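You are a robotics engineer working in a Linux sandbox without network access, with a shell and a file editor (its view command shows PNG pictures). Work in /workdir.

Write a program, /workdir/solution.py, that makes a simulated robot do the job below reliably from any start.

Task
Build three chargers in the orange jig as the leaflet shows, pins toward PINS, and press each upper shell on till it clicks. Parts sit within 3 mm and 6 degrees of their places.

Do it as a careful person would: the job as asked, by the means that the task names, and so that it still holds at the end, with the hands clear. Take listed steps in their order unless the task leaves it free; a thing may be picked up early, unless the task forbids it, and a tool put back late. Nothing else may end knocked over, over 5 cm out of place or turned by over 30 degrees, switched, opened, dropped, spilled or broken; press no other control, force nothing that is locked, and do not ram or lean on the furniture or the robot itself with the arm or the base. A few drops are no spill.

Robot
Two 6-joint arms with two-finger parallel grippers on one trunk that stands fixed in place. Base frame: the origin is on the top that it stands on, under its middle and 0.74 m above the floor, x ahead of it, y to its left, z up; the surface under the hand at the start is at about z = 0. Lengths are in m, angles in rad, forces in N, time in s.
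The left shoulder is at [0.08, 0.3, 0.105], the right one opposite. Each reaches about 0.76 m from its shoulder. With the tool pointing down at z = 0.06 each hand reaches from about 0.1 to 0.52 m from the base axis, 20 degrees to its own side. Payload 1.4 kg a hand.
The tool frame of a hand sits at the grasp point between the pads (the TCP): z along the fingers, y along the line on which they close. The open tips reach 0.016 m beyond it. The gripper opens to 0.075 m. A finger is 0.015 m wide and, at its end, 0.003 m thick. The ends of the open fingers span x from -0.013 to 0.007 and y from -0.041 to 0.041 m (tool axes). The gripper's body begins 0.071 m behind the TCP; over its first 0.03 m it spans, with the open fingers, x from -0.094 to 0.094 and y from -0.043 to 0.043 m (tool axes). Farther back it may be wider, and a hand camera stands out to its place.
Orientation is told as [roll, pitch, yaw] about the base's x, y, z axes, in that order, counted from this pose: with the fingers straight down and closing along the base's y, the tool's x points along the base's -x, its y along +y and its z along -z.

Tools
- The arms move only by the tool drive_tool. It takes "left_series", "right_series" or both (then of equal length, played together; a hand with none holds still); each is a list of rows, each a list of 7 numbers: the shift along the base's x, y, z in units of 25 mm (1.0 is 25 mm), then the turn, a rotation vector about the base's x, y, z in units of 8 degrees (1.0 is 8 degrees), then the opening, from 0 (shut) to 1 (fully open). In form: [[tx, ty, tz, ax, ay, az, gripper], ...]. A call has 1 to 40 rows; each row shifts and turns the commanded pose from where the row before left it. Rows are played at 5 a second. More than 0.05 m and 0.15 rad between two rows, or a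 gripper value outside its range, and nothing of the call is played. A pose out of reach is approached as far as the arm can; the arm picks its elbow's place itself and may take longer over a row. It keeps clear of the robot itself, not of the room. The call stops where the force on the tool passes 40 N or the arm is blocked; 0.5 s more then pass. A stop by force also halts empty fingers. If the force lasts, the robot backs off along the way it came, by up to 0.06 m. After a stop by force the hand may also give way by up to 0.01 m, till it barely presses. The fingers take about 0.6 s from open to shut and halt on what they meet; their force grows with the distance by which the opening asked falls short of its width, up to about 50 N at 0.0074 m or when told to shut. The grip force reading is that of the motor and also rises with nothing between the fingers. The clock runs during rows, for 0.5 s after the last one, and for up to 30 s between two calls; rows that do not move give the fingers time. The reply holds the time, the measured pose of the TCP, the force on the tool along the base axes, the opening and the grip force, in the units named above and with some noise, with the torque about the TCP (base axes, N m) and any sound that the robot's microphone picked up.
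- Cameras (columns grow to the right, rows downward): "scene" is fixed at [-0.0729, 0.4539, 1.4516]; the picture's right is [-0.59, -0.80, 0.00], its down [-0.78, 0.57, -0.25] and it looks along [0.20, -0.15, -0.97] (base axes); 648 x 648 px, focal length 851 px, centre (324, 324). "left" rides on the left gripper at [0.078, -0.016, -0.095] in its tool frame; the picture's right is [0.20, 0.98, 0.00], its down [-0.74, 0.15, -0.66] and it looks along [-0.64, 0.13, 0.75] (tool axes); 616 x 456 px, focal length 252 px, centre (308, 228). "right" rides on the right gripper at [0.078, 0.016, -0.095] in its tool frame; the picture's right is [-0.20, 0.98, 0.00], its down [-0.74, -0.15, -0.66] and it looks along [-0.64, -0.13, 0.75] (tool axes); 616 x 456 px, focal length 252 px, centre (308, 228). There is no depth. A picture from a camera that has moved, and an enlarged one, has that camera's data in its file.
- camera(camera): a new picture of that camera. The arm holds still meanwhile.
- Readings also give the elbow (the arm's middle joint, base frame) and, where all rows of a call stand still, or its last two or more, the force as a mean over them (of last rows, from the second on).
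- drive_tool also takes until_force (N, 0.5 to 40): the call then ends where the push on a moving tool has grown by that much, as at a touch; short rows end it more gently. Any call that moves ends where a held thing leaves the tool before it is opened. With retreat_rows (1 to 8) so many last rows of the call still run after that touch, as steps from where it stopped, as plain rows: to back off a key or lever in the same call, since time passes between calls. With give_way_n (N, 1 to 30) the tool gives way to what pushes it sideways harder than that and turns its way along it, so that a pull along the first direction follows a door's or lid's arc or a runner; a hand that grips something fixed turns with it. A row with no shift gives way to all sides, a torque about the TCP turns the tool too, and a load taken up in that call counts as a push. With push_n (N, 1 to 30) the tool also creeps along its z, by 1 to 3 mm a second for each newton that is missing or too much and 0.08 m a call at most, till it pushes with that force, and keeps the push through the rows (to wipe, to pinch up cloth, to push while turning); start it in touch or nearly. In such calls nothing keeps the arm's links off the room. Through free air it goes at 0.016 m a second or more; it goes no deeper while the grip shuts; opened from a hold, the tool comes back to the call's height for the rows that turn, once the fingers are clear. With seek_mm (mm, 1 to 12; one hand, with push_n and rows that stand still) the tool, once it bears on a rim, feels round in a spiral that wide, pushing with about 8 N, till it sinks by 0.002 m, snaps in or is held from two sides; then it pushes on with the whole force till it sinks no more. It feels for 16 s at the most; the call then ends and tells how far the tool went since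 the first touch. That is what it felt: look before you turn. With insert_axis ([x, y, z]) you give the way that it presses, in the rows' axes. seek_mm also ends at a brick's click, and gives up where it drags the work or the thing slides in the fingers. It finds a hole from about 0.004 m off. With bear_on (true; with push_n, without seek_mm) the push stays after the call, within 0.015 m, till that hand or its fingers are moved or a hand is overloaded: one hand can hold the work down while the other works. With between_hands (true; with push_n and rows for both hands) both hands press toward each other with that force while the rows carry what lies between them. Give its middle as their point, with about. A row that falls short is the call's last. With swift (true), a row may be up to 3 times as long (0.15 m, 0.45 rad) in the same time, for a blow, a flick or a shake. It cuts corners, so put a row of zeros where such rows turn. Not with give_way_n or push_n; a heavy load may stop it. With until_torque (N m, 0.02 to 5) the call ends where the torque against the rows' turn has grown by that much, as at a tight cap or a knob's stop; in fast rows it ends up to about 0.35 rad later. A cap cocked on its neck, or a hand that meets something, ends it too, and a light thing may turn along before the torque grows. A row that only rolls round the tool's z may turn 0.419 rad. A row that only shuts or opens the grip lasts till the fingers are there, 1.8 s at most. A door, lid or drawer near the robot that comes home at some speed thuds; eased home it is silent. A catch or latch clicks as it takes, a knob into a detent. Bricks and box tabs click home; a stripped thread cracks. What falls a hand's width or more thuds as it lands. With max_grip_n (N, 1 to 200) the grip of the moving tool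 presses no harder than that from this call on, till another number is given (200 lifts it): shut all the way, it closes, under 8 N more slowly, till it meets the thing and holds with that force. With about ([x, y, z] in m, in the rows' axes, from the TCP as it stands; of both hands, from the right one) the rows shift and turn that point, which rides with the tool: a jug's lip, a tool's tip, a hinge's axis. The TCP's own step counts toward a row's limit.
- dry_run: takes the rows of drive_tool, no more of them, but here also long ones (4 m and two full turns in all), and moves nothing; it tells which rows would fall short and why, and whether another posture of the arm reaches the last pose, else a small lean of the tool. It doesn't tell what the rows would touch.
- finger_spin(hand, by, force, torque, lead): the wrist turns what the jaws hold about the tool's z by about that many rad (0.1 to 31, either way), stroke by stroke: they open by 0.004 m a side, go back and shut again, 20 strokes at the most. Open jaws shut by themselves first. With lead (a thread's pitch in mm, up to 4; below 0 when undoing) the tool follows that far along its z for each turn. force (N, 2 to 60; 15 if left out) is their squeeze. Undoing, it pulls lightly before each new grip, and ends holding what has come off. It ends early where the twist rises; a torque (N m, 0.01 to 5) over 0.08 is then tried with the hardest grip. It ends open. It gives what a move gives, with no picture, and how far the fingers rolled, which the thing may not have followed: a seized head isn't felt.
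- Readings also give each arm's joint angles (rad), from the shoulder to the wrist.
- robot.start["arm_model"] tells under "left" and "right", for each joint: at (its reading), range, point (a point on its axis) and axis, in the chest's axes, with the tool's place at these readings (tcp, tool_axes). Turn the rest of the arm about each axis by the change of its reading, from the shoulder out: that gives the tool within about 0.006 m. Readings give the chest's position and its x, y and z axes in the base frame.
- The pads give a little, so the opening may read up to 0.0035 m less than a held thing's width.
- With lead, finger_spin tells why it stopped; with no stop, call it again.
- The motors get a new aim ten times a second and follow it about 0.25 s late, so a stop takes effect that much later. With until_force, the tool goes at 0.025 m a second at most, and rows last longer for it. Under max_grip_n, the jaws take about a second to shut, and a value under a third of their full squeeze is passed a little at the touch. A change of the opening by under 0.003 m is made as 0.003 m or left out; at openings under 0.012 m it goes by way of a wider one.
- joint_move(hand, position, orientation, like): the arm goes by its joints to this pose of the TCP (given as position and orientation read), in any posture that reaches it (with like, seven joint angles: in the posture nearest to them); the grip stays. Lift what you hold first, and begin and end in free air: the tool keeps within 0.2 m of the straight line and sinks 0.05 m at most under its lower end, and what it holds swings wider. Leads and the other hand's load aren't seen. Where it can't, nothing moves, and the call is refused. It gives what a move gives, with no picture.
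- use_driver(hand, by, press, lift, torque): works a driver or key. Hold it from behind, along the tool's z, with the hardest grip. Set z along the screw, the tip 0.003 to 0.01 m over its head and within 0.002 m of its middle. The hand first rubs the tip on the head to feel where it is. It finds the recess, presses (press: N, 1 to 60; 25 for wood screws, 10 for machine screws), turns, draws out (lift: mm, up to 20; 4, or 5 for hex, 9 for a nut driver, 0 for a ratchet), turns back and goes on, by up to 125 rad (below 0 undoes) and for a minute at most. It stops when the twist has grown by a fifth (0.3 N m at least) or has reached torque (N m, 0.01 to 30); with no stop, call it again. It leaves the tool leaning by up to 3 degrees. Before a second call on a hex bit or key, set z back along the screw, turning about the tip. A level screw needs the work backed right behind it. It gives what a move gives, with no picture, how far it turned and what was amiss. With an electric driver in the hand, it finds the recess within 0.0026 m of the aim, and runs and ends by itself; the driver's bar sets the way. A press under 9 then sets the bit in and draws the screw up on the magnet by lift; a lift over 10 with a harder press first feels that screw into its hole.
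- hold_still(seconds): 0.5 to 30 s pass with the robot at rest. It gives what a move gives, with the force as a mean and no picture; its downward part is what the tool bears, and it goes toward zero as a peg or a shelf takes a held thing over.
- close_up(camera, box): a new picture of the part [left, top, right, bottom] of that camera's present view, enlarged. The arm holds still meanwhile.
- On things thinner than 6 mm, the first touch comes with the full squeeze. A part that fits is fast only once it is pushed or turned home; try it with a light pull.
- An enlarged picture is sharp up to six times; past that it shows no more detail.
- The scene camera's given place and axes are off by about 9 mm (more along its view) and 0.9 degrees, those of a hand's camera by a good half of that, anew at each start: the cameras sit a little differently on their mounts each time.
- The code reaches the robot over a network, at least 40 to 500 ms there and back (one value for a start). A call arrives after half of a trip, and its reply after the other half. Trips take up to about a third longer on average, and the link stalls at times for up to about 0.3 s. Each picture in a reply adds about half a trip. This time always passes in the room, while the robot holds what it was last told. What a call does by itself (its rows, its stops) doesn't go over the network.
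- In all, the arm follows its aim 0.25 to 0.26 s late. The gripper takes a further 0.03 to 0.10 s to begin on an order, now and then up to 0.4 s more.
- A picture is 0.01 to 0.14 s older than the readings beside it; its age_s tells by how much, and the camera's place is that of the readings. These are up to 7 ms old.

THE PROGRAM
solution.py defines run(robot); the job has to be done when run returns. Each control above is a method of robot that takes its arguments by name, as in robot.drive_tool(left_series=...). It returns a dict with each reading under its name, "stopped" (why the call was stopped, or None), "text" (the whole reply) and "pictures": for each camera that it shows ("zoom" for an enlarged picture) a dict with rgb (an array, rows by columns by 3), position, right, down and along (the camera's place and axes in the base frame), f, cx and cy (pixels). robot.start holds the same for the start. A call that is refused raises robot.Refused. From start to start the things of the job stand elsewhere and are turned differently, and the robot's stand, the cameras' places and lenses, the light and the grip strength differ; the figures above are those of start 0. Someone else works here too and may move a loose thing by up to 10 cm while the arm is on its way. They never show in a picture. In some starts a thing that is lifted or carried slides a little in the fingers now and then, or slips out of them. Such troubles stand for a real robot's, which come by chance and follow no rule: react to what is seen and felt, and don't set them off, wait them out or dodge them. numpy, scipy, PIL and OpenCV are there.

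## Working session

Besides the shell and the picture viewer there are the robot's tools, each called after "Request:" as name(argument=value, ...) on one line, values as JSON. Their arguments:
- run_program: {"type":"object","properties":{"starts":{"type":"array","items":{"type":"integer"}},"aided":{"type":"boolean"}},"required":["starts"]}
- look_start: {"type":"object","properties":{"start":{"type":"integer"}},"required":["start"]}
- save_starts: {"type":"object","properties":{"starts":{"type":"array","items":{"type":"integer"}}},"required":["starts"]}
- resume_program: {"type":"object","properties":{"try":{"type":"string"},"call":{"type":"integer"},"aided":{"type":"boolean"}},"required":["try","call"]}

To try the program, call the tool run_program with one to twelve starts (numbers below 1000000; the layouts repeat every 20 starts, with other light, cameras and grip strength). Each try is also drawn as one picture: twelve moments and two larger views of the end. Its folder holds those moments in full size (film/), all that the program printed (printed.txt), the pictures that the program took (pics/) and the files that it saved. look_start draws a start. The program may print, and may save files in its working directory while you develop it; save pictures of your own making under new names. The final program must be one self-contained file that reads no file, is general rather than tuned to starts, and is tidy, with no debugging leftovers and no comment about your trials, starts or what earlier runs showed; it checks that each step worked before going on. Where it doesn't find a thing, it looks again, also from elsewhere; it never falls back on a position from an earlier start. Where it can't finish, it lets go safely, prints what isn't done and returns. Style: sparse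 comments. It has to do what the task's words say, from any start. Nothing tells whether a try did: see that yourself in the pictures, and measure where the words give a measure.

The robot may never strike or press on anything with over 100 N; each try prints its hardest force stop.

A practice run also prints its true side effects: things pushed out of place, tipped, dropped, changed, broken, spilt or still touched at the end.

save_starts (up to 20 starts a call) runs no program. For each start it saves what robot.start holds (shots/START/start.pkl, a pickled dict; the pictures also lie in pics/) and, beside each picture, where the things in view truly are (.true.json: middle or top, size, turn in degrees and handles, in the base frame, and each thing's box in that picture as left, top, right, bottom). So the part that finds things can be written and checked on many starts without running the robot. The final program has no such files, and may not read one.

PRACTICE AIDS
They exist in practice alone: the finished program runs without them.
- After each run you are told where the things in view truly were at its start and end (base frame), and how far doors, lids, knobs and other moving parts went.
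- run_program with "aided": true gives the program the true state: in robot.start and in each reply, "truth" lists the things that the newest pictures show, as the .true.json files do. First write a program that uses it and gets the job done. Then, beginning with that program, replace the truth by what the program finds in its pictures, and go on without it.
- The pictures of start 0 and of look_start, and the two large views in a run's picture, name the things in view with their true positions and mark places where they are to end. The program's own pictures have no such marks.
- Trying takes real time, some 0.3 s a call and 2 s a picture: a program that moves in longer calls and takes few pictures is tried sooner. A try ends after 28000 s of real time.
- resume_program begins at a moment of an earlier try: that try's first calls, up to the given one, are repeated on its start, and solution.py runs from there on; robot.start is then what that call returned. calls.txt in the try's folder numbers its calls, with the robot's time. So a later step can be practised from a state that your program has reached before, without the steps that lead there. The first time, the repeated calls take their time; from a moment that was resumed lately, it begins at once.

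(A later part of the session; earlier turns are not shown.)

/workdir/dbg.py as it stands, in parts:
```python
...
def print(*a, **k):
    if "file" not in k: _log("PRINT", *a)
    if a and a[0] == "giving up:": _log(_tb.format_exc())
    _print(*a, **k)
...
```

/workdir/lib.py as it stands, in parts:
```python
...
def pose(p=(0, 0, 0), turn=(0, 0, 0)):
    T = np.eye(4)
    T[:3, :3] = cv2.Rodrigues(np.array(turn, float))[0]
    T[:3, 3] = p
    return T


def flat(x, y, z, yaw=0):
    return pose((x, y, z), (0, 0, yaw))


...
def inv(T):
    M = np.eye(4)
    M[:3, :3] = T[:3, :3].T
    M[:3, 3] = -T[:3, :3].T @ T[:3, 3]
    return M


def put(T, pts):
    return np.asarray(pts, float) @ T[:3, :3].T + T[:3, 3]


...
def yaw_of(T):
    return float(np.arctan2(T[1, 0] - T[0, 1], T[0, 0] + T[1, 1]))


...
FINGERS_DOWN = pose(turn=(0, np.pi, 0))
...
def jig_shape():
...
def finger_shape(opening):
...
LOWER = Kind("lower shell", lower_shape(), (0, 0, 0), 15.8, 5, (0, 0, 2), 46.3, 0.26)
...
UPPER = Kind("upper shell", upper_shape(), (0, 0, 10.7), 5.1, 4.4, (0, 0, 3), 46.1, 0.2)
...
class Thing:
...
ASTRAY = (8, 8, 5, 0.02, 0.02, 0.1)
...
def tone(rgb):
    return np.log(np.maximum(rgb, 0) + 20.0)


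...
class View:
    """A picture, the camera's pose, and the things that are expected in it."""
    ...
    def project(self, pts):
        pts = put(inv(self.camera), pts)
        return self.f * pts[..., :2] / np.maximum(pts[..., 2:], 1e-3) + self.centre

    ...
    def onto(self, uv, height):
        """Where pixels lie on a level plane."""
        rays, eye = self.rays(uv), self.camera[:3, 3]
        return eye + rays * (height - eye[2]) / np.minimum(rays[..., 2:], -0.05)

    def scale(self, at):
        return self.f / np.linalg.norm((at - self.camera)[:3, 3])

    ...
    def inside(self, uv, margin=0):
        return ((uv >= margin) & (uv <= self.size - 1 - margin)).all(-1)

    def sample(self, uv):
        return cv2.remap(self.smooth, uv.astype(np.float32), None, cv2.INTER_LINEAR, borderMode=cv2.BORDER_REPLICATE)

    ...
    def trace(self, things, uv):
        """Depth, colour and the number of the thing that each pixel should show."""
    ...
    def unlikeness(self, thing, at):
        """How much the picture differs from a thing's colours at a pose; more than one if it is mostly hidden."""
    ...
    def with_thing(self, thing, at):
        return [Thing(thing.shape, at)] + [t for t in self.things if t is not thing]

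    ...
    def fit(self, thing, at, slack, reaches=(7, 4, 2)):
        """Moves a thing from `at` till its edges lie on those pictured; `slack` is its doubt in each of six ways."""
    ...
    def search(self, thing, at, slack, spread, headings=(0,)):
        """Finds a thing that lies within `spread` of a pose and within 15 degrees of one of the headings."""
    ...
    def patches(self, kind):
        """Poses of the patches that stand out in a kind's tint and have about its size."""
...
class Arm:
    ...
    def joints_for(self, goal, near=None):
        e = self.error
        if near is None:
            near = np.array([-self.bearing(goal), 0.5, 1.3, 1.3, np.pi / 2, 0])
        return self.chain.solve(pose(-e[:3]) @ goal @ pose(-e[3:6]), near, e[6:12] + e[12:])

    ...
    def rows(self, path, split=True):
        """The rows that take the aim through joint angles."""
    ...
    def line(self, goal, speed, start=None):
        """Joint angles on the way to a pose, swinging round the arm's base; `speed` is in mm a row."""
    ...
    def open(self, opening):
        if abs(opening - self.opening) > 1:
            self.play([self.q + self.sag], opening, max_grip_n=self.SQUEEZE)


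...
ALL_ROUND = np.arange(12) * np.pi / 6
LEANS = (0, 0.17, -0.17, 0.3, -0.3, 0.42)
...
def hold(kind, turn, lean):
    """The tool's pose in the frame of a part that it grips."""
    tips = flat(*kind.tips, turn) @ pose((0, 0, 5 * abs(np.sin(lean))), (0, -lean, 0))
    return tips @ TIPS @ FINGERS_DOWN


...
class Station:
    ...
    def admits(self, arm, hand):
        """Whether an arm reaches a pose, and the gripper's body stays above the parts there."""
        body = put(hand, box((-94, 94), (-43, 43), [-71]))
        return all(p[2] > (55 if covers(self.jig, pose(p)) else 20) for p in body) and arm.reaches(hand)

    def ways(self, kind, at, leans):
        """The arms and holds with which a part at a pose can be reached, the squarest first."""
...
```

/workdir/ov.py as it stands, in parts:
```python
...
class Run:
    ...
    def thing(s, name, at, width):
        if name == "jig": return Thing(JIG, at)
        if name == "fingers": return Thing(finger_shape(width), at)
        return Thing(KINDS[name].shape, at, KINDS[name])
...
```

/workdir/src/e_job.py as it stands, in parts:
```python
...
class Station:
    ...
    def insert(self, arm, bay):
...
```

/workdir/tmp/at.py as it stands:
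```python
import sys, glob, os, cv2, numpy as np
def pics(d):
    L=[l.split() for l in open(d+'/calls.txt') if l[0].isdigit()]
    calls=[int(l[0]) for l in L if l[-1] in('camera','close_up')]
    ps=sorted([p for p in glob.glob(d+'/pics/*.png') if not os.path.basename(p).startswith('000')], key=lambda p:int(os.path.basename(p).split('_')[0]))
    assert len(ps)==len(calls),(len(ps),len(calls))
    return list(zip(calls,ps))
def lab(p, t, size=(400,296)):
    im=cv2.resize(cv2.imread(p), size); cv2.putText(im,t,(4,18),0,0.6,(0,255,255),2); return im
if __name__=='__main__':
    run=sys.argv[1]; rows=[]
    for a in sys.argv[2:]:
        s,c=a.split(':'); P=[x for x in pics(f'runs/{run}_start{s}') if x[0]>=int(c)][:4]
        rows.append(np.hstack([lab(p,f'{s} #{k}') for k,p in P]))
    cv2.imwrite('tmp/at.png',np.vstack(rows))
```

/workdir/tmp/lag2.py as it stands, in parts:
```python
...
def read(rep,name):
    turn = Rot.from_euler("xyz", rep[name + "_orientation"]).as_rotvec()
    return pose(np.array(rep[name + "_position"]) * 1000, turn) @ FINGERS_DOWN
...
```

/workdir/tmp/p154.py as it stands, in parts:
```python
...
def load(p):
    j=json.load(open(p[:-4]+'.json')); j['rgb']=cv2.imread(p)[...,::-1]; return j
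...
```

View /workdir/runs/038_start145/film.png

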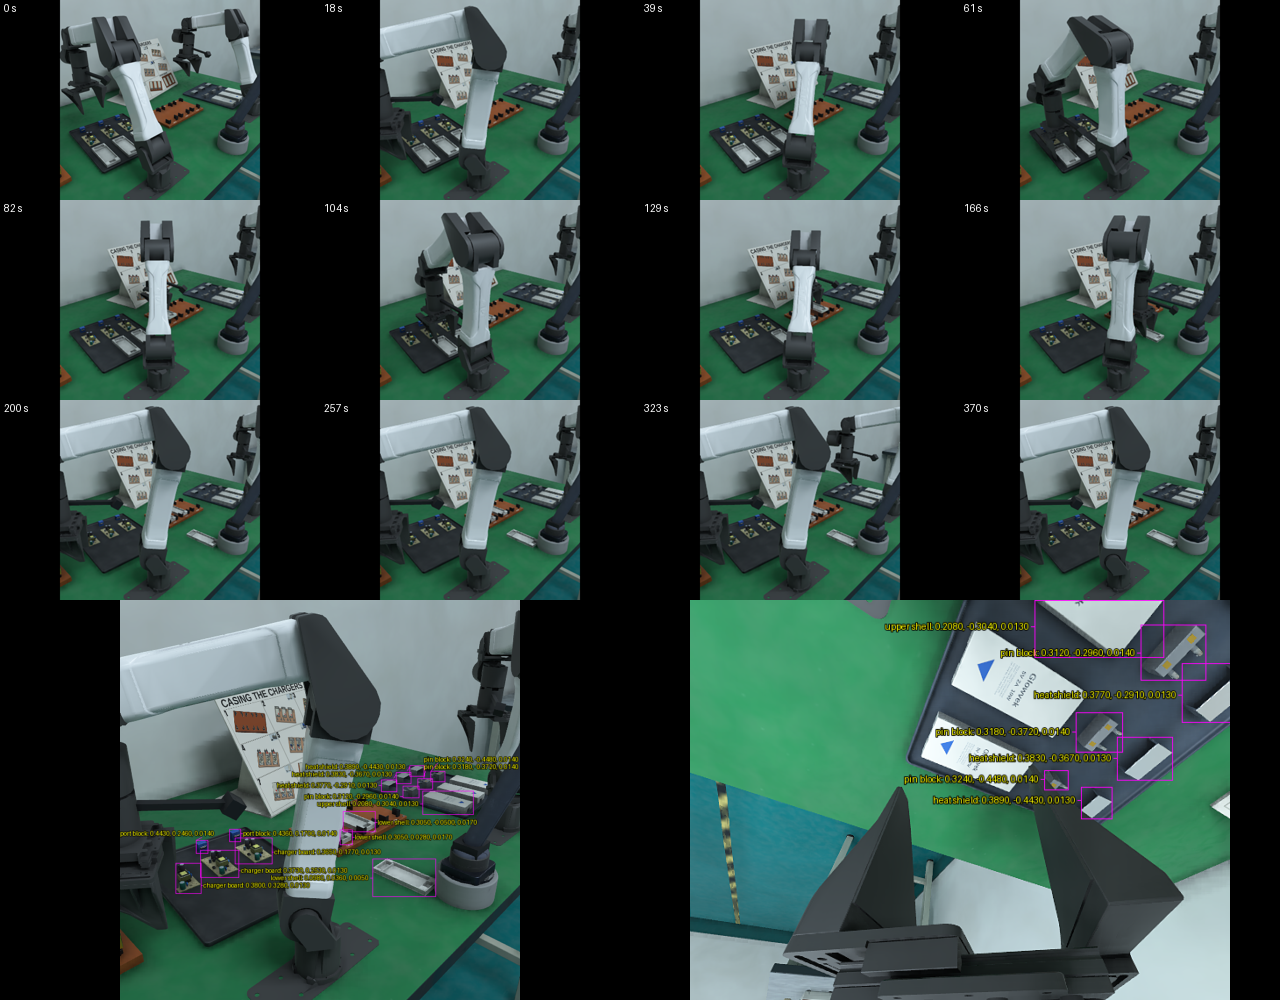

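```bash
cd /workdir; cat > tmp/seq.py <<'E'
import sys, json, cv2, numpy as np
sys.path.insert(0,'tmp')
from at import pics, lab
d=sys.argv[1]; a,b=int(sys.argv[2]),int(sys.argv[3])
for k,p in pics(d):
    if a<=k<=b:
        j=json.load(open(p[:-4]+'.json')); print(k,p.split('_')[-1][:-4],np.round(np.array(j['position'])*1000).astype(int).tolist(),end='; ')
print()
E
python tmp/seq.py runs/038_start145 110 230; echo; python tmp/seq.py runs/038_start165 700 790; grep -n "def \|^[A-Z]" dbg.py | head -40
```

```text
111 left [95, 127, 227]; 117 zoom [159, 178, 145]; 120 zoom [163, 179, 115]; 122 zoom [67, 26, 139]; 132 zoom [86, 58, 145]; 133 zoom [86, 58, 145]; 138 left [80, 165, 227]; 139 zoom [80, 165, 227]; 140 zoom [80, 165, 227]; 141 zoom [80, 165, 227]; 144 zoom [97, 119, 228]; 146 zoom [100, 144, 228]; 148 zoom [92, 107, 227]; 151 right [162, -152, 236]; 152 zoom [162, -152, 236]; 153 zoom [162, -152, 236]; 155 zoom [162, -152, 236]; 156 zoom [162, -152, 236]; 159 left [130, 217, 227]; 160 zoom [130, 217, 227]; 161 zoom [130, 217, 227]; 162 zoom [130, 217, 227]; 163 zoom [130, 217, 227]; 165 left [148, 260, 225]; 168 right [283, -120, 230]; 169 zoom [283, -120, 230]; 172 left [255, 188, 229]; 173 zoom [255, 188, 229]; 174 zoom [255, 188, 229]; 177 right [171, -253, 236]; 178 zoom [171, -253, 236]; 180 zoom [171, -253, 236]; 182 zoom [171, -253, 236]; 184 zoom [171, -253, 236]; 190 zoom [171, -253, 236]; 192 zoom [171, -253, 236]; 193 zoom [171, -253, 236]; 194 zoom [171, -253, 236]; 197 left [253, 253, 228]; 199 left [155, 322, 228]; 202 right [254, -254, 236]; 203 zoom [254, -254, 236]; 204 zoom [254, -254, 236]; 207 left [260, 324, 228]; 208 zoom [260, 324, 228]; 211 right [178, -308, 236]; 212 zoom [178, -308, 236]; 214 right [257, -312, 236]; 216 right [163, -357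, 237]; 218 right [274, -388, 234]; 

700 zoom [236, -33, 149]; 703 zoom [234, -101, 170]; 705 zoom [236, -36, 172]; 708 zoom [226, -48, 153]; 715 zoom [227, -47, 154]; 718 zoom [227, -48, 153]; 727 zoom [236, -35, 148]; 731 zoom [234, -35, 149]; 736 zoom [236, -34, 142]; 739 zoom [236, -35, 167]; 746 zoom [238, -32, 173]; 748 right [175, -165, 235]; 750 right [293, -126, 229]; 753 left [209, 239, 227]; 755 left [250, 244, 228]; 758 right [208, -317, 234]; 760 right [265, -315, 236]; 763 left [173, 191, 226]; 765 left [256, 189, 228]; 768 right [187, -262, 235]; 770 right [262, -262, 236]; 773 left [208, 321, 227]; 775 left [265, 310, 228]; 778 right [194, -373, 236]; 780 right [287, -387, 236]; 
7:def _log(*a): print(f"{_N[0]:4d} {_time.time()-_T0:6.0f}", *a, file=_LOG, flush=True)
9:def _f(v): return " ".join(f"{x:.1f}" if i < 3 else f"{x:.0f}" for i, x in enumerate(np.asarray(v) * _K))
11:    def __init__(s, r):
14:    def __getattr__(s, name):
15:        def call(**kw):
24:def _wrap(cls, name, after=None, before=None):
26:    def g(self, *a, **k):
32:def _name(t): return t.kind.name if t.kind else "jig" if len(t.shape.solids) > 20 else "fingers"
34:def _vinit(s, r, raw, *a, **k): s.n = raw.get("n", 0)
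36:def _rec(s, thing, fit, how):
40:def _b(s, *a, **k): _depth[0] += 1
41:def _a(s, r, thing, *a, **k):
47:def _rf(s, r, q, joints=True, via=(), free=True):
62:def _strays(s, thing, spread):
69:def print(*a, **k):
73:def run(robot):
```

```bash
cd /workdir && cat > tmp/mo.py <<'E'
import sys, cv2, numpy as np
sys.path.insert(0,'tmp')
from at import pics, lab
P=dict(pics(sys.argv[1])); ims=[lab(P[int(k)],k) for k in sys.argv[2:]]
while len(ims)%4: ims.append(ims[0]*0)
cv2.imwrite('tmp/mo.png', np.vstack([np.hstack(ims[i:i+4]) for i in range(0,len(ims),4)]))
E
python tmp/mo.py runs/038_start145 122 132 138 139 144 146 148 151; cp tmp/mo.png tmp/mo1.png; sed -n 120,150p runs/038_start145/calls.txt | tr '\n' ';'; python tmp/mo.py runs/038_start165 748 758 768 778 760 770 780 750
```

```text
120 156.4 s close_up;121 162.3 s drive_tool;122 162.5 s close_up;123 165.7 s drive_tool;124 167.0 s drive_tool;125 169.2 s drive_tool;126 169.4 s dry_run;127 169.5 s dry_run;128 177.8 s drive_tool;129 179.0 s drive_tool;130 187.7 s drive_tool;131 188.9 s drive_tool;132 189.0 s close_up;133 189.3 s close_up;134 190.9 s drive_tool;135 199.6 s drive_tool;136 200.8 s drive_tool;137 206.9 s drive_tool;138 207.0 s camera;139 211.7 s close_up;140 212.2 s close_up;141 212.4 s close_up;142 213.7 s drive_tool;143 215.2 s drive_tool;144 215.3 s close_up;145 227.7 s drive_tool;146 227.9 s close_up;147 239.6 s drive_tool;148 239.7 s close_up;149 257.1 s drive_tool;150 262.4 s drive_tool;
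```

View /workdir/tmp/mo1.png

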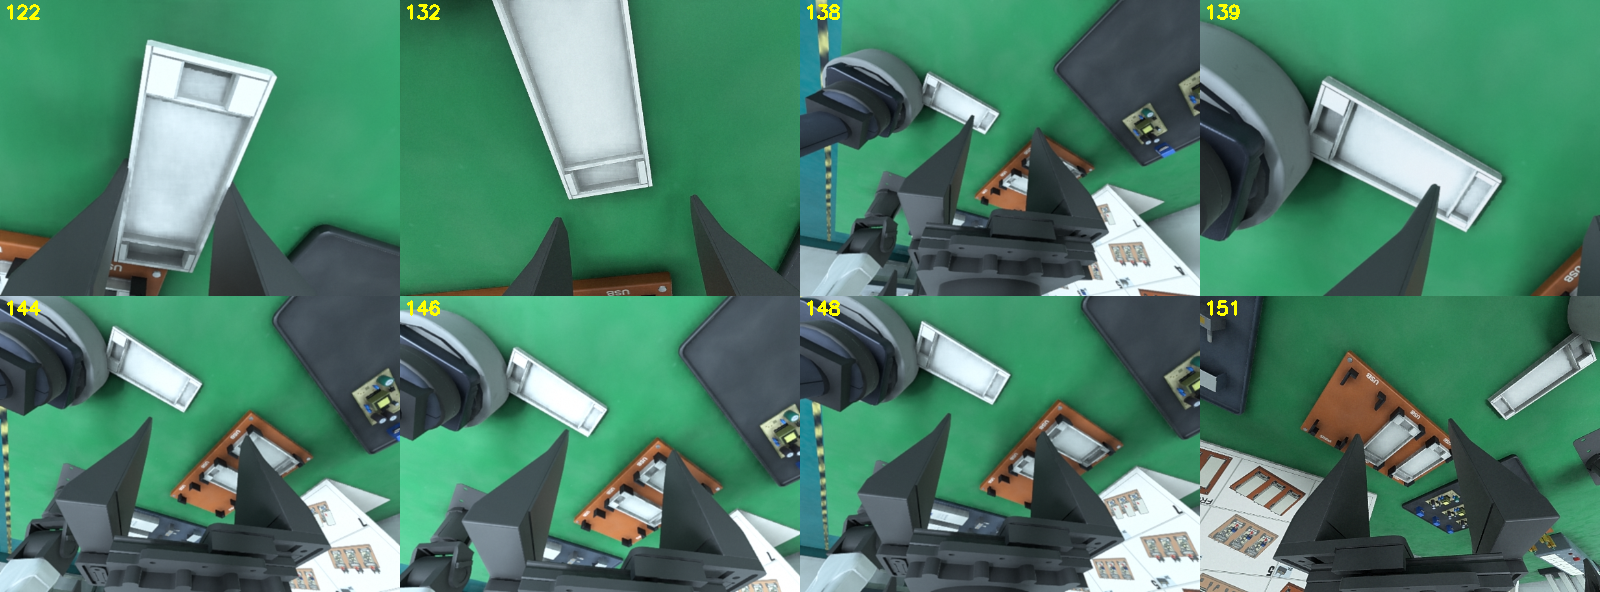

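View /workdir/tmp/mo.png

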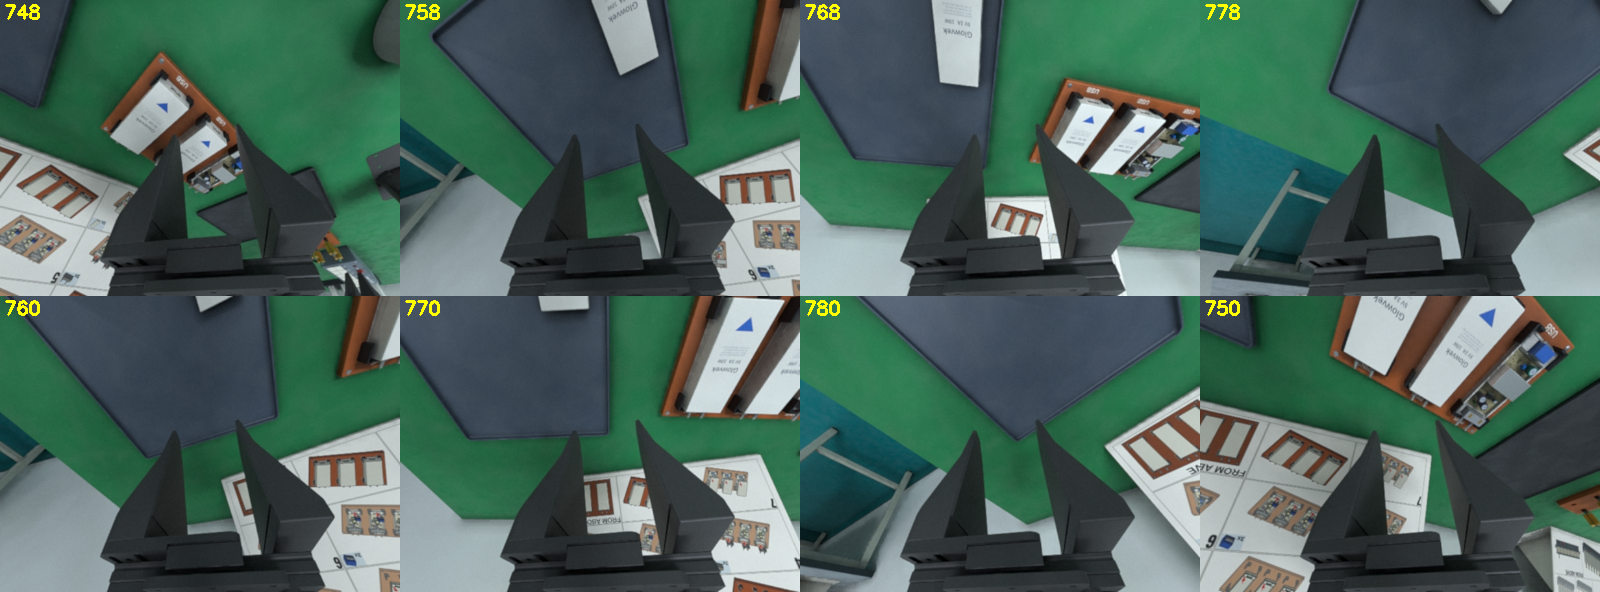

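```bash
cd /workdir && ls shots | tr '\n' ' '; cat > tmp/p145.py <<'E'
import sys, json, cv2, pickle, numpy as np
sys.path.insert(0,'.'); sys.path.insert(0,'tmp')
from lib import *
from at import pics
P=dict(pics('runs/038_start145'))
def load(p):
    j=json.load(open(p[:-4]+'.json')); j['rgb']=cv2.imread(p)[...,::-1]; return j
class R:
    Refused=KeyError
    start=pickle.load(open('shots/5/start.pkl','rb'))
    def dry_run(s,**k): print('dry'); return {'text':''}
st=Station(R()); st.jig=Thing(jig_shape(),flat(305,-50,12))
for a in st.arms: print(a.name,a.base,np.round(a.chain.low,2),np.round(a.chain.high,2))
for k in (138,139,144,151,152):
    v=View(load(P[k])); a=st.arms[k>150]
    v.things=[Thing(finger_shape(70),v.camera@inv(a.mount))]
    for at in v.patches(LOWER)[:3]:
        part=Thing(LOWER.shape,at,LOWER)
        f=v.search(part,at,ASTRAY,10,ALL_ROUND)
        g=v.fit(part,f.at@flat(0,0,0,np.pi),ASTRAY)
        print(k,np.round(f.at[:3,3],1),round(yaw_of(f.at),2),round(f.share,2),f.count,round(v.unlikeness(part,f.at),2),'| rev',round(g.share,2),round(v.unlikeness(part,g.at),2))
at=flat(98,36,0,0.035)
for lean in LEANS:
  for turn in (0,np.pi):
    for a in st.arms:
        T=at@hold(LOWER,turn,lean); q,m=a.joints_for(T)
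        print(lean,round(turn),a.name,np.round(q,2),round(m,1), np.round(T[:3,2],2)) if lean in (0,0.3,-0.3) else 0
E
python tmp/p145.py
```

```text
0 1 10 11 12 13 14 15 16 17 18 19 2 3 4 5 6 7 8 9 left [ 60. 300.   0.] [-2.58 -1.54  0.03 -1.54  0.03 -2.06] [3.02 2.06 3.05 1.54 3.11 2.06]
right [  60. -300.    0.] [-2.58 -1.54  0.03 -1.54  0.03 -2.06] [3.02 2.06 3.05 1.54 3.11 2.06]
138 [92.9 24.9 -1.7] 0.04 0.67 106 0.3 | rev 0.71 0.29
138 [-46.6  -7.1   5.9] 1.47 0.23 146 0.43 | rev 0.22 0.43
138 [-40.4  -8.3   0. ] 0.81 0.17 115 0.45 | rev 0.2 0.44
139 [92.6 24.6 -2.4] 0.04 0.73 290 0.3 | rev 0.72 0.28
139 [ 17.9 -15.7   4.1] -0.49 0.1 220 0.47 | rev 0.09 0.47
139 [20.  -9.  -2.3] -2.28 0.11 239 0.54 | rev 0.09 0.56
144 [  32.2 -258.3    3.5] -1.55 0.14 27 0.24 | rev 0.1 0.24
144 [92.4 26.4 -0.4] 0.04 0.63 148 0.31 | rev 0.73 0.27
144 [-0.4 23.9  2.5] -3.1 0.42 149 0.38 | rev 0.4 0.4
151 [99.  35.1  4.2] -0.02 0.84 153 0.31 | rev 0.77 0.31
151 [ 558.  -172.6    3. ] 0.17 0.55 38 0.41 | rev 0.39 0.41
151 [306.5  17.   12.4] -0.06 0.76 83 0.32 | rev 0.7 0.34
152 [96.1 34.9  4.5] -0.0 0.81 323 0.3 | rev 0.83 0.31
152 [98.6 36.7  2.4] -0.01 0.88 318 0.31 | rev 0.83 0.31
0 0 left [1.27 0.1  2.15 0.88 1.57 1.3 ] 0.0 [ 0.  0. -1.]
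0 0 right [1.33 0.36 1.83 0.95 1.57 1.3 ] 0.0 [ 0.  0. -1.]
0 3 left [ 1.59  0.07  2.19  0.88  1.57 -1.51] 0.0 [-0. -0. -1.]
0 3 right [-1.58 -0.99  0.03  1.54  1.62  1.51] 713.6 [-0. -0. -1.]
0.3 0 left [1.47 0.05 2.18 0.89 1.87 1.5 ] 0.0 [ 0.3   0.01 -0.96]
0.3 0 right [1.49 0.3  1.88 0.92 1.87 1.45] 0.0 [ 0.3   0.01 -0.96]
0.3 3 left [ 1.38  0.08  2.15  0.95  1.27 -1.73] 0.0 [-0.3  -0.01 -0.96]
0.3 3 right [ 1.26 -0.07  2.31  0.98  1.16  2.06] 469.3 [-0.3  -0.01 -0.96]
-0.3 0 left [1.1  0.24 2.08 0.95 1.3  1.11] 0.0 [-0.3  -0.01 -0.96]
-0.3 0 right [1.2  0.48 1.74 1.04 1.3  1.14] 0.0 [-0.3  -0.01 -0.96]
-0.3 3 left [ 1.78  0.16  2.18  0.88  1.86 -1.31] 0.0 [ 0.3   0.01 -0.96]
-0.3 3 right [-1.83 -1.52  2.57  1.54  2.02 -0.46] 537.1 [ 0.3   0.01 -0.96]
```

```bash
cd /workdir && cat > tmp/unl.py <<'E'
import re,glob,numpy as np,collections
# close looks in spot/sight_loose: best fit line followed by unlike lines
D=collections.defaultdict(list)
for f in glob.glob('runs/03[2-6]_start*/log.txt'):
    L=open(f).read().splitlines()
    for i,l in enumerate(L):
        m=re.search(r'best #(\d+) ([a-z ]+?) ([\d.]+)/(\d+) at \[\s*([-\d.]+)\s+([-\d.]+)\s+([-\d.]+)',l)
        if not m: continue
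        us=[]
        for n in L[i+1:i+6]:
            if 'best' in n: break
            u=re.search(r'unlike #%s %s ([\d.]+)'%(m[1],m[2]),n)
            if u: us.append(float(u[1]))
        if len(us)>=3: D[m[2]].append((float(m[3]),int(m[4]),us[-1],float(m[5]),float(m[6]),float(m[7]),f.split('/')[1],m[1]))
for k,v in D.items():
    g=np.array([x[2] for x in v if x[0]>0.8 and x[1]>=20])
    print(k,len(g),np.round(np.percentile(g,[5,50,90,97,99,100]),2))
for k in ('lower shell','upper shell'):
  print(k)
  for x in sorted([x for x in D[k] if x[0]>0.62],key=lambda x:-x[2])[:14]: print('  ',x)
E
python tmp/unl.py
cat >> tmp/p145.py <<'E'
def parts(v,thing,at):
        uv = v.project(put(at, thing.shape.pts)); blur = 1.3 * v.scale(at) * 40 / np.ptp(uv, axis=0)
        uv = np.dstack(np.meshgrid(*np.linspace(uv.min(0), uv.max(0), 40).T))
        _, colour, owner = v.trace(v.with_thing(thing, at), uv.reshape(-1, 2))
        seen = v.inside(uv) & (owner == 0).reshape(40, 40)
        soft = lambda rgb: cv2.GaussianBlur(rgb * seen[..., None], (0, 0), blur[0], sigmaY=blur[1])[seen]
        w = soft(np.ones((40, 40, 3))); e = tone(soft(v.sample(uv)) / w) - tone(soft(colour.reshape(40, 40, 3)) / w)
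        return np.round(e.std(0).mean(),2), np.round(e.mean(0),2)
print('---')
for k in [k for k in P if k<60]+[139,152]:
    v=View(load(P[k]))
    if 'zoom' not in P[k]: continue
    for at in v.patches(LOWER)[:2]:
        part=Thing(LOWER.shape,at,LOWER); f=v.search(part,at,ASTRAY,10,ALL_ROUND)
        if f.share>0.7: print(k,np.round(f.at[:3,3]),round(f.share,2),f.count,round(v.unlikeness(part,f.at),2),parts(v,part,f.at))
E
python tmp/p145.py | sed -n '/---/,$p'
```

```text
lower shell 425 [0.13 0.15 0.18 0.2  0.23 0.24]
board 444 [0.16 0.18 0.23 0.24 0.25 0.41]
port block 464 [0.09 0.12 0.17 0.19 0.2  0.22]
heat shield 636 [0.07 0.11 0.19 0.22 0.25 0.29]
upper shell 512 [0.09 0.12 0.16 0.19 0.21 0.22]
pin block 487 [0.09 0.12 0.15 0.17 0.2  0.22]
lower shell
   (0.69, 281, 0.33, 226.18, 423.81, 4.63, '033_start68', '77')
   (0.72, 221, 0.27, 201.48, 373.34, 5.36, '033_start68', '109')
   (0.74, 274, 0.24, 211.83, 422.67, 5.3, '033_start68', '80')
   (0.89, 367, 0.24, 194.46, 648.91, 3.86, '033_start71', '34')
   (0.91, 316, 0.24, 181.53, 657.42, 4.04, '035_start131', '37')
   (0.91, 298, 0.23, 200.89, 672.19, 5.57, '032_start100', '36')
   (0.92, 324, 0.23, 207.05, 649.05, 5.66, '033_start80', '34')
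   (0.86, 317, 0.23, 219.28, 677.32, 6.17, '036_start140', '38')
   (0.93, 333, 0.22, 208.01, 675.99, 5.63, '035_start120', '38')
   (0.94, 305, 0.22, 189.38, 572.22, 7.01, '034_start116', '26')
   (0.91, 327, 0.22, 278.78, 524.55, 4.12, '036_start137', '36')
   (0.91, 332, 0.21, 221.05, 545.71, 6.85, '034_start114', '36')
   (0.91, 331, 0.21, 234.85, 555.96, 6.57, '033_start94', '33')
   (0.91, 331, 0.21, 235.17, 556.04, 6.21, '032_start94', '34')
upper shell
   (0.72, 183, 0.39, 191.8, -64.78, 7.69, '033_start68', '982')
   (0.69, 185, 0.38, 203.87, -139.55, 8.49, '033_start68', '818')
   (1.0, 188, 0.22, 255.11, 48.08, 0.9, '034_start116', '204')
   (1.0, 209, 0.22, 239.32, 28.06, 0.99, '032_start96', '198')
   (0.97, 181, 0.22, 189.93, -31.77, 2.46, '035_start128', '239')
   (0.98, 167, 0.21, 192.28, -16.0, 2.73, '034_start108', '199')
   (0.94, 143, 0.21, 225.66, 82.51, -0.63, '035_start126', '250')
   (0.98, 205, 0.21, 190.44, 10.8, 2.42, '033_start86', '253')
   (0.99, 201, 0.21, 185.39, 5.1, -1.41, '035_start122', '206')
   (0.99, 185, 0.21, 175.84, 11.05, 1.74, '036_start146', '228')
   (0.97, 151, 0.2, 276.77, 11.19, -0.47, '036_start140', '217')
   (0.99, 224, 0.2, 277.05, 12.95, -2.9, '036_start140', '223')
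   (0.98, 190, 0.2, 190.68, 51.8, 3.67, '036_start135', '254')
   (1.0, 214, 0.2, 145.33, -95.49, 5.81, '036_start135', '268')
---
23 [265. 341.  -4.] 0.94 319 0.15 (np.float64(0.13), array([-0.06,  0.04,  0.09]))
23 [258. 265.  -3.] 0.93 267 0.15 (np.float64(0.12), array([0.  , 0.1 , 0.15]))
25 [258. 265.  -3.] 0.93 258 0.15 (np.float64(0.12), array([0.01, 0.11, 0.16]))
27 [266. 341.  -4.] 0.94 323 0.15 (np.float64(0.13), array([-0.03,  0.06,  0.11]))
40 [263. 347.  -4.] 0.94 277 0.14 (np.float64(0.13), array([-0.03,  0.06,  0.11]))
139 [93. 23. -5.] 0.71 296 0.29 (np.float64(0.28), array([0.02, 0.11, 0.15]))
152 [96. 35.  4.] 0.81 323 0.3 (np.float64(0.3), array([-0.12, -0.03, -0.02]))
152 [99. 37.  2.] 0.88 318 0.31 (np.float64(0.31), array([-0.1 , -0.02, -0.01]))
```

```bash
cd /workdir && cp solution.py solution_final_037.py && cp -r src src_038 && cat > tmp/probe_trunk.py <<'E'

def run(robot):
    st = Station(robot); st.jig = Thing(jig_shape(), flat(305, -50, 12))
    for y in (0, 40, 80, 120):
        for x in (70, 90, 110, 130):
            ok = []
            for turn in (0, np.pi):
                for lean in (0, 0.17, 0.3, 0.42, 0.55, 0.68):
                    lean = lean if turn else -lean
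                    T = flat(x, y, 0) @ hold(LOWER, turn, lean)
                    for a in st.arms:
                        if st.admits(a, T): ok.append(f"{a.name[0]}{round(turn)}:{lean}")
            print(x, y, " ".join(ok))
    a = st.arms[1]
    for radius, z, pitch in itertools.product((185, 215, 245), (135, 185), (0, 0.2, 0.35, 0.5)):
        T = flat(*a.base, 0) @ pose((radius, 0, z), (0, pitch, 0)) @ FINGERS_DOWN
        q, miss = a.joints_for(T)
        v = View(robot.start["pictures"]["right"], T @ a.mount)
        near = v.onto(np.array([308., 0]), 15) - a.base
        text = robot.dry_run(right_series=a.rows(a.line(T, 120), split=False))["text"] if miss < 1 else ""
        print(radius, z, pitch, np.round(q[1:4], 2), round(miss), "near", np.round(near[0]), "cam", np.round((v.camera[:3, 3] - a.base)[[0, 2]]), "body" in text, "short" in text)
E
cat lib.py tmp/probe_trunk.py > solution.py
```

```text
(no output)
```

Request:
run_program(starts=[145])

```text
start 145: the program ran to its end; ended at 26 s after 196 calls; force stops 0; side effects: none; picture: runs/039_start145/film.png
truly, at the start (base frame, m): lower shell middle [0.248, 0.189, 0.009], turned -96.0 degrees; charger board middle [0.365, 0.177, 0.013], turned -96.0 degrees; pin block middle [0.312, -0.296, 0.014], turned -86.0 degrees; port block middle [0.436, 0.17, 0.014], turned -96.0 degrees; heat shield middle [0.377, -0.291, 0.013], turned -86.0 degrees; lower shell middle [0.255, 0.264, 0.009], turned -96.0 degrees; charger board middle [0.373, 0.253, 0.013], turned -96.0 degrees; pin block middle [0.318, -0.372, 0.014], turned -86.0 degrees; port block middle [0.443, 0.246, 0.014], turned -96.0 degrees; heat shield middle [0.383, -0.367, 0.013], turned -86.0 degrees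; lower shell middle [0.263, 0.34, 0.009], turned -96.0 degrees; charger board middle [0.38, 0.328, 0.013], turned -96.0 degrees; pin block middle [0.324, -0.448, 0.014], turned -86.0 degrees; port block middle [0.451, 0.321, 0.014], turned -96.0 degrees; heat shield middle [0.389, -0.443, 0.013], turned -86.0 degrees; upper shell middle [0.208, -0.304, 0.013], turned -86.0 degrees
truly, at the end (base frame, m): lower shell middle [0.248, 0.189, 0.009], turned -96.0 degrees; charger board middle [0.365, 0.177, 0.013], turned -96.0 degrees; pin block middle [0.312, -0.296, 0.014], turned -86.0 degrees; port block middle [0.436, 0.17, 0.014], turned -96.0 degrees; heat shield middle [0.377, -0.291, 0.013], turned -86.0 degrees; lower shell middle [0.255, 0.264, 0.009], turned -96.0 degrees; charger board middle [0.373, 0.253, 0.013], turned -96.0 degrees; pin block middle [0.318, -0.372, 0.014], turned -86.0 degrees; port block middle [0.443, 0.246, 0.014], turned -96.0 degrees; heat shield middle [0.383, -0.367, 0.013], turned -86.0 degrees; lower shell middle [0.263, 0.34, 0.009], turned -96.0 degrees; charger board middle [0.38, 0.328, 0.013], turned -96.0 degrees; pin block middle [0.324, -0.448, 0.014], turned -86.0 degrees; port block middle [0.451, 0.321, 0.014], turned -96.0 degrees; heat shield middle [0.389, -0.443, 0.013], turned -86.0 degrees; upper shell middle [0.208, -0.304, 0.013], turned -86.0 degrees
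.3 r0:-0.3 l3:0.3
130 40 l0:0 r0:0 l0:-0.17 r0:-0.17 l0:-0.3 r0:-0.3 l3:0.17 l3:0.3
70 80 l0:0 r0:0 l0:-0.17 r0:-0.17 l0:-0.3 r0:-0.3 l0:-0.42 r0:-0.42 l0:-0.55 r0:-0.55 l3:0.3 l3:0.42 l3:0.55
90 80 l0:0 r0:0 l0:-0.17 r0:-0.17 l0:-0.3 r0:-0.3 l0:-0.42 r0:-0.42 l0:-0.55 r0:-0.55 l3:0.3 l3:0.42
110 80 l0:0 r0:0 l0:-0.17 r0:-0.17 l0:-0.3 r0:-0.3 l3:0.17 l3:0.3
130 80 l0:0 r0:0 l0:-0.17 r0:-0.17 l0:-0.3 r0:-0.3 l3:0 l3:0.17 l3:0.3
70 120 r0:0 l0:-0.17 r0:-0.17 l0:-0.3 r0:-0.3 l0:-0.42 r0:-0.42 l0:-0.55 r0:-0.55 l3:0 l3:0.17 l3:0.3 l3:0.42
90 120 l0:0 r0:0 l0:-0.17 r0:-0.17 l0:-0.3 r0:-0.3 l0:-0.42 r0:-0.42 l0:-0.55 l3:0 l3:0.17 l3:0.3 l3:0.42
110 120 l0:0 r0:0 l0:-0.17 r0:-0.17 l0:-0.3 r0:-0.3 l0:-0.42 l0:-0.55 l3:0.17 l3:0.3
130 120 l0:0 r0:0 l0:-0.17 r0:-0.17 l0:-0.3 l0:-0.42 l0:-0.55 l3:0 l3:0.17
185 135 0 [-0.16  1.94  1.37] 0 near 103.0 cam [107. 230.] False False
185 135 0.2 [0.01 1.83 1.5 ] 0 near 77.0 cam [127. 244.] False False
185 135 0.35 [0.14 1.75 1.54] 20 near 53.0 cam [144. 251.] False False
185 135 0.5 [0.27 1.67 1.54] 53 near 25.0 cam [162. 256.] False False
185 185 0 [-0.14  1.71  1.54] 10 near 102.0 cam [107. 280.] False False
185 185 0.2 [0.03 1.59 1.54] 57 near 66.0 cam [127. 294.] False False
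185 185 0.35 [0.17 1.48 1.54] 98 near 34.0 cam [144. 301.] False False
185 185 0.5 [0.31 1.34 1.54] 146 near -4.0 cam [162. 306.] False False
215 135 0 [-0.05  1.83  1.36] 0 near 133.0 cam [137. 230.] False False
215 135 0.2 [0.13 1.7  1.51] 0 near 107.0 cam [157. 244.] False False
215 135 0.35 [0.26 1.61 1.54] 28 near 83.0 cam [174. 251.] False False
215 135 0.5 [0.39 1.5  1.54] 69 near 55.0 cam [192. 256.] False False
215 185 0 [-0.03  1.61  1.54] 6 near 132.0 cam [137. 280.] False False
215 185 0.2 [0.15 1.46 1.54] 62 near 96.0 cam [157. 294.] False False
215 185 0.35 [0.29 1.31 1.54] 112 near 64.0 cam [174. 301.] False False
215 185 0.5 [0.48 1.02 1.54] 193 near 26.0 cam [192. 306.] False False
245 135 0 [0.06 1.72 1.36] 0 near 163.0 cam [167. 230.] False False
245 135 0.2 [0.24 1.57 1.53] 0 near 137.0 cam [187. 244.] False False
245 135 0.35 [0.38 1.44 1.54] 42 near 113.0 cam [204. 251.] False False
245 135 0.5 [0.52 1.29 1.54] 93 near 85.0 cam [222. 256.] False False
245 185 0 [0.09 1.49 1.54] 8 near 162.0 cam [167. 280.] False False
245 185 0.2 [0.28 1.3  1.54] 73 near 126.0 cam [187. 294.] False False
245 185 0.35 [0.45 1.05 1.54] 144 near 94.0 cam [204. 301.] False False
245 185 0.5 [0.76 0.22 1.54] 290 near 56.0 cam [222. 306.] False False
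```

```bash
cd /workdir && cp solution_final_037.py solution.py; head -8 runs/039_start145/printed.txt; python - <<'E'
import sys,pickle,itertools,numpy as np
from lib import *
class R:
    Refused=KeyError
    start=pickle.load(open('shots/5/start.pkl','rb'))
    def dry_run(s,**k): return {'text':''}
st=Station(R()); st.jig=Thing(jig_shape(),flat(305,-50,12)); a=st.arms[1]
for radius,z,pitch in itertools.product((125,140,155,170),(115,135),(0,0.15)):
    T=flat(*a.base,0)@pose((radius,0,z),(0,pitch,0))@FINGERS_DOWN; q,m=a.joints_for(T)
    v=View(R.start['pictures']['right'],T@a.mount)
    print(radius,z,pitch,np.round(q[1:4],2),round(m),np.round(v.onto(np.array([308.,0]),15)-a.base)[0])
print('pickable radii, heading 0')
for kind in (UPPER,LOWER):
  for x in range(110,200,15):
    print(kind.name,x,[(y,next(((w[0].name[0],w[2]) for w in st.ways(kind,flat(x,y,4),LEANS)),None)) for y in (-240,-300,-360)])
E
```

```text
70 0 l0:-0.3 r0:-0.3 l0:-0.42 r0:-0.42 l0:-0.55 r0:-0.55 l3:0.42 l3:0.55
90 0 l0:-0.17 r0:-0.17 l0:-0.3 r0:-0.3 l0:-0.42 r0:-0.42 l0:-0.55 r0:-0.55 l3:0.3 l3:0.42 l3:0.55
110 0 l0:-0.17 r0:-0.17 l0:-0.3 r0:-0.3 l3:0.17 l3:0.3
130 0 l0:0 r0:0 l0:-0.17 r0:-0.17 l0:-0.3 r0:-0.3 l3:0 l3:0.17 l3:0.3
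70 40 r0:0 l0:-0.17 r0:-0.17 l0:-0.3 r0:-0.3 l0:-0.42 r0:-0.42 l0:-0.55 r0:-0.55 l3:0.55
90 40 r0:0 l0:-0.17 r0:-0.17 l0:-0.3 r0:-0.3 l0:-0.42 r0:-0.42 l0:-0.55 r0:-0.55 l3:0.42 l3:0.55
110 40 l0:0 r0:0 l0:-0.17 r0:-0.17 l0:-0.3 r0:-0.3 l3:0.3
130 40 l0:0 r0:0 l0:-0.17 r0:-0.17 l0:-0.3 r0:-0.3 l3:0.17 l3:0.3
125 115 0 [-0.4   2.18  1.36] 0 44.0
125 115 0.15 [-0.26  2.12  1.42] 0 27.0
125 135 0 [-0.4   2.1   1.44] 0 43.0
125 135 0.15 [-0.26  2.05  1.5 ] 0 24.0
140 115 0 [-0.34  2.15  1.34] 0 59.0
140 115 0.15 [-0.2   2.08  1.41] 0 42.0
140 135 0 [-0.34  2.06  1.42] 0 58.0
140 135 0.15 [-0.2   2.    1.49] 0 39.0
155 115 0 [-0.28  2.1   1.32] 0 74.0
155 115 0.15 [-0.14  2.03  1.4 ] 0 57.0
155 135 0 [-0.28  2.02  1.4 ] 0 73.0
155 135 0.15 [-0.14  1.96  1.48] 0 54.0
170 115 0 [-0.22  2.06  1.3 ] 0 89.0
170 115 0.15 [-0.08  1.98  1.39] 0 72.0
170 135 0 [-0.22  1.98  1.38] 0 88.0
170 135 0.15 [-0.09  1.9   1.47] 0 69.0
pickable radii, heading 0
upper shell 110 [(-240, ('r', 0)), (-300, ('r', 0)), (-360, ('r', 0))]
upper shell 125 [(-240, ('r', 0)), (-300, ('r', 0)), (-360, ('r', 0))]
upper shell 140 [(-240, ('r', 0)), (-300, ('r', 0)), (-360, ('r', 0))]
upper shell 155 [(-240, ('r', 0)), (-300, ('r', 0)), (-360, ('r', 0))]
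upper shell 170 [(-240, ('r', 0)), (-300, ('r', 0)), (-360, ('r', 0))]
upper shell 185 [(-240, ('r', 0)), (-300, ('r', 0)), (-360, ('r', 0))]
lower shell 110 [(-240, ('r', 0)), (-300, ('r', 0)), (-360, ('r', 0))]
lower shell 125 [(-240, ('r', 0)), (-300, ('r', 0)), (-360, ('r', 0))]
lower shell 140 [(-240, ('r', 0)), (-300, ('r', 0)), (-360, ('r', 0))]
lower shell 155 [(-240, ('r', 0)), (-300, ('r', 0)), (-360, ('r', 0))]
lower shell 170 [(-240, ('r', 0)), (-300, ('r', 0)), (-360, ('r', 0))]
lower shell 185 [(-240, ('r', 0)), (-300, ('r', 0)), (-360, ('r', 0))]
```

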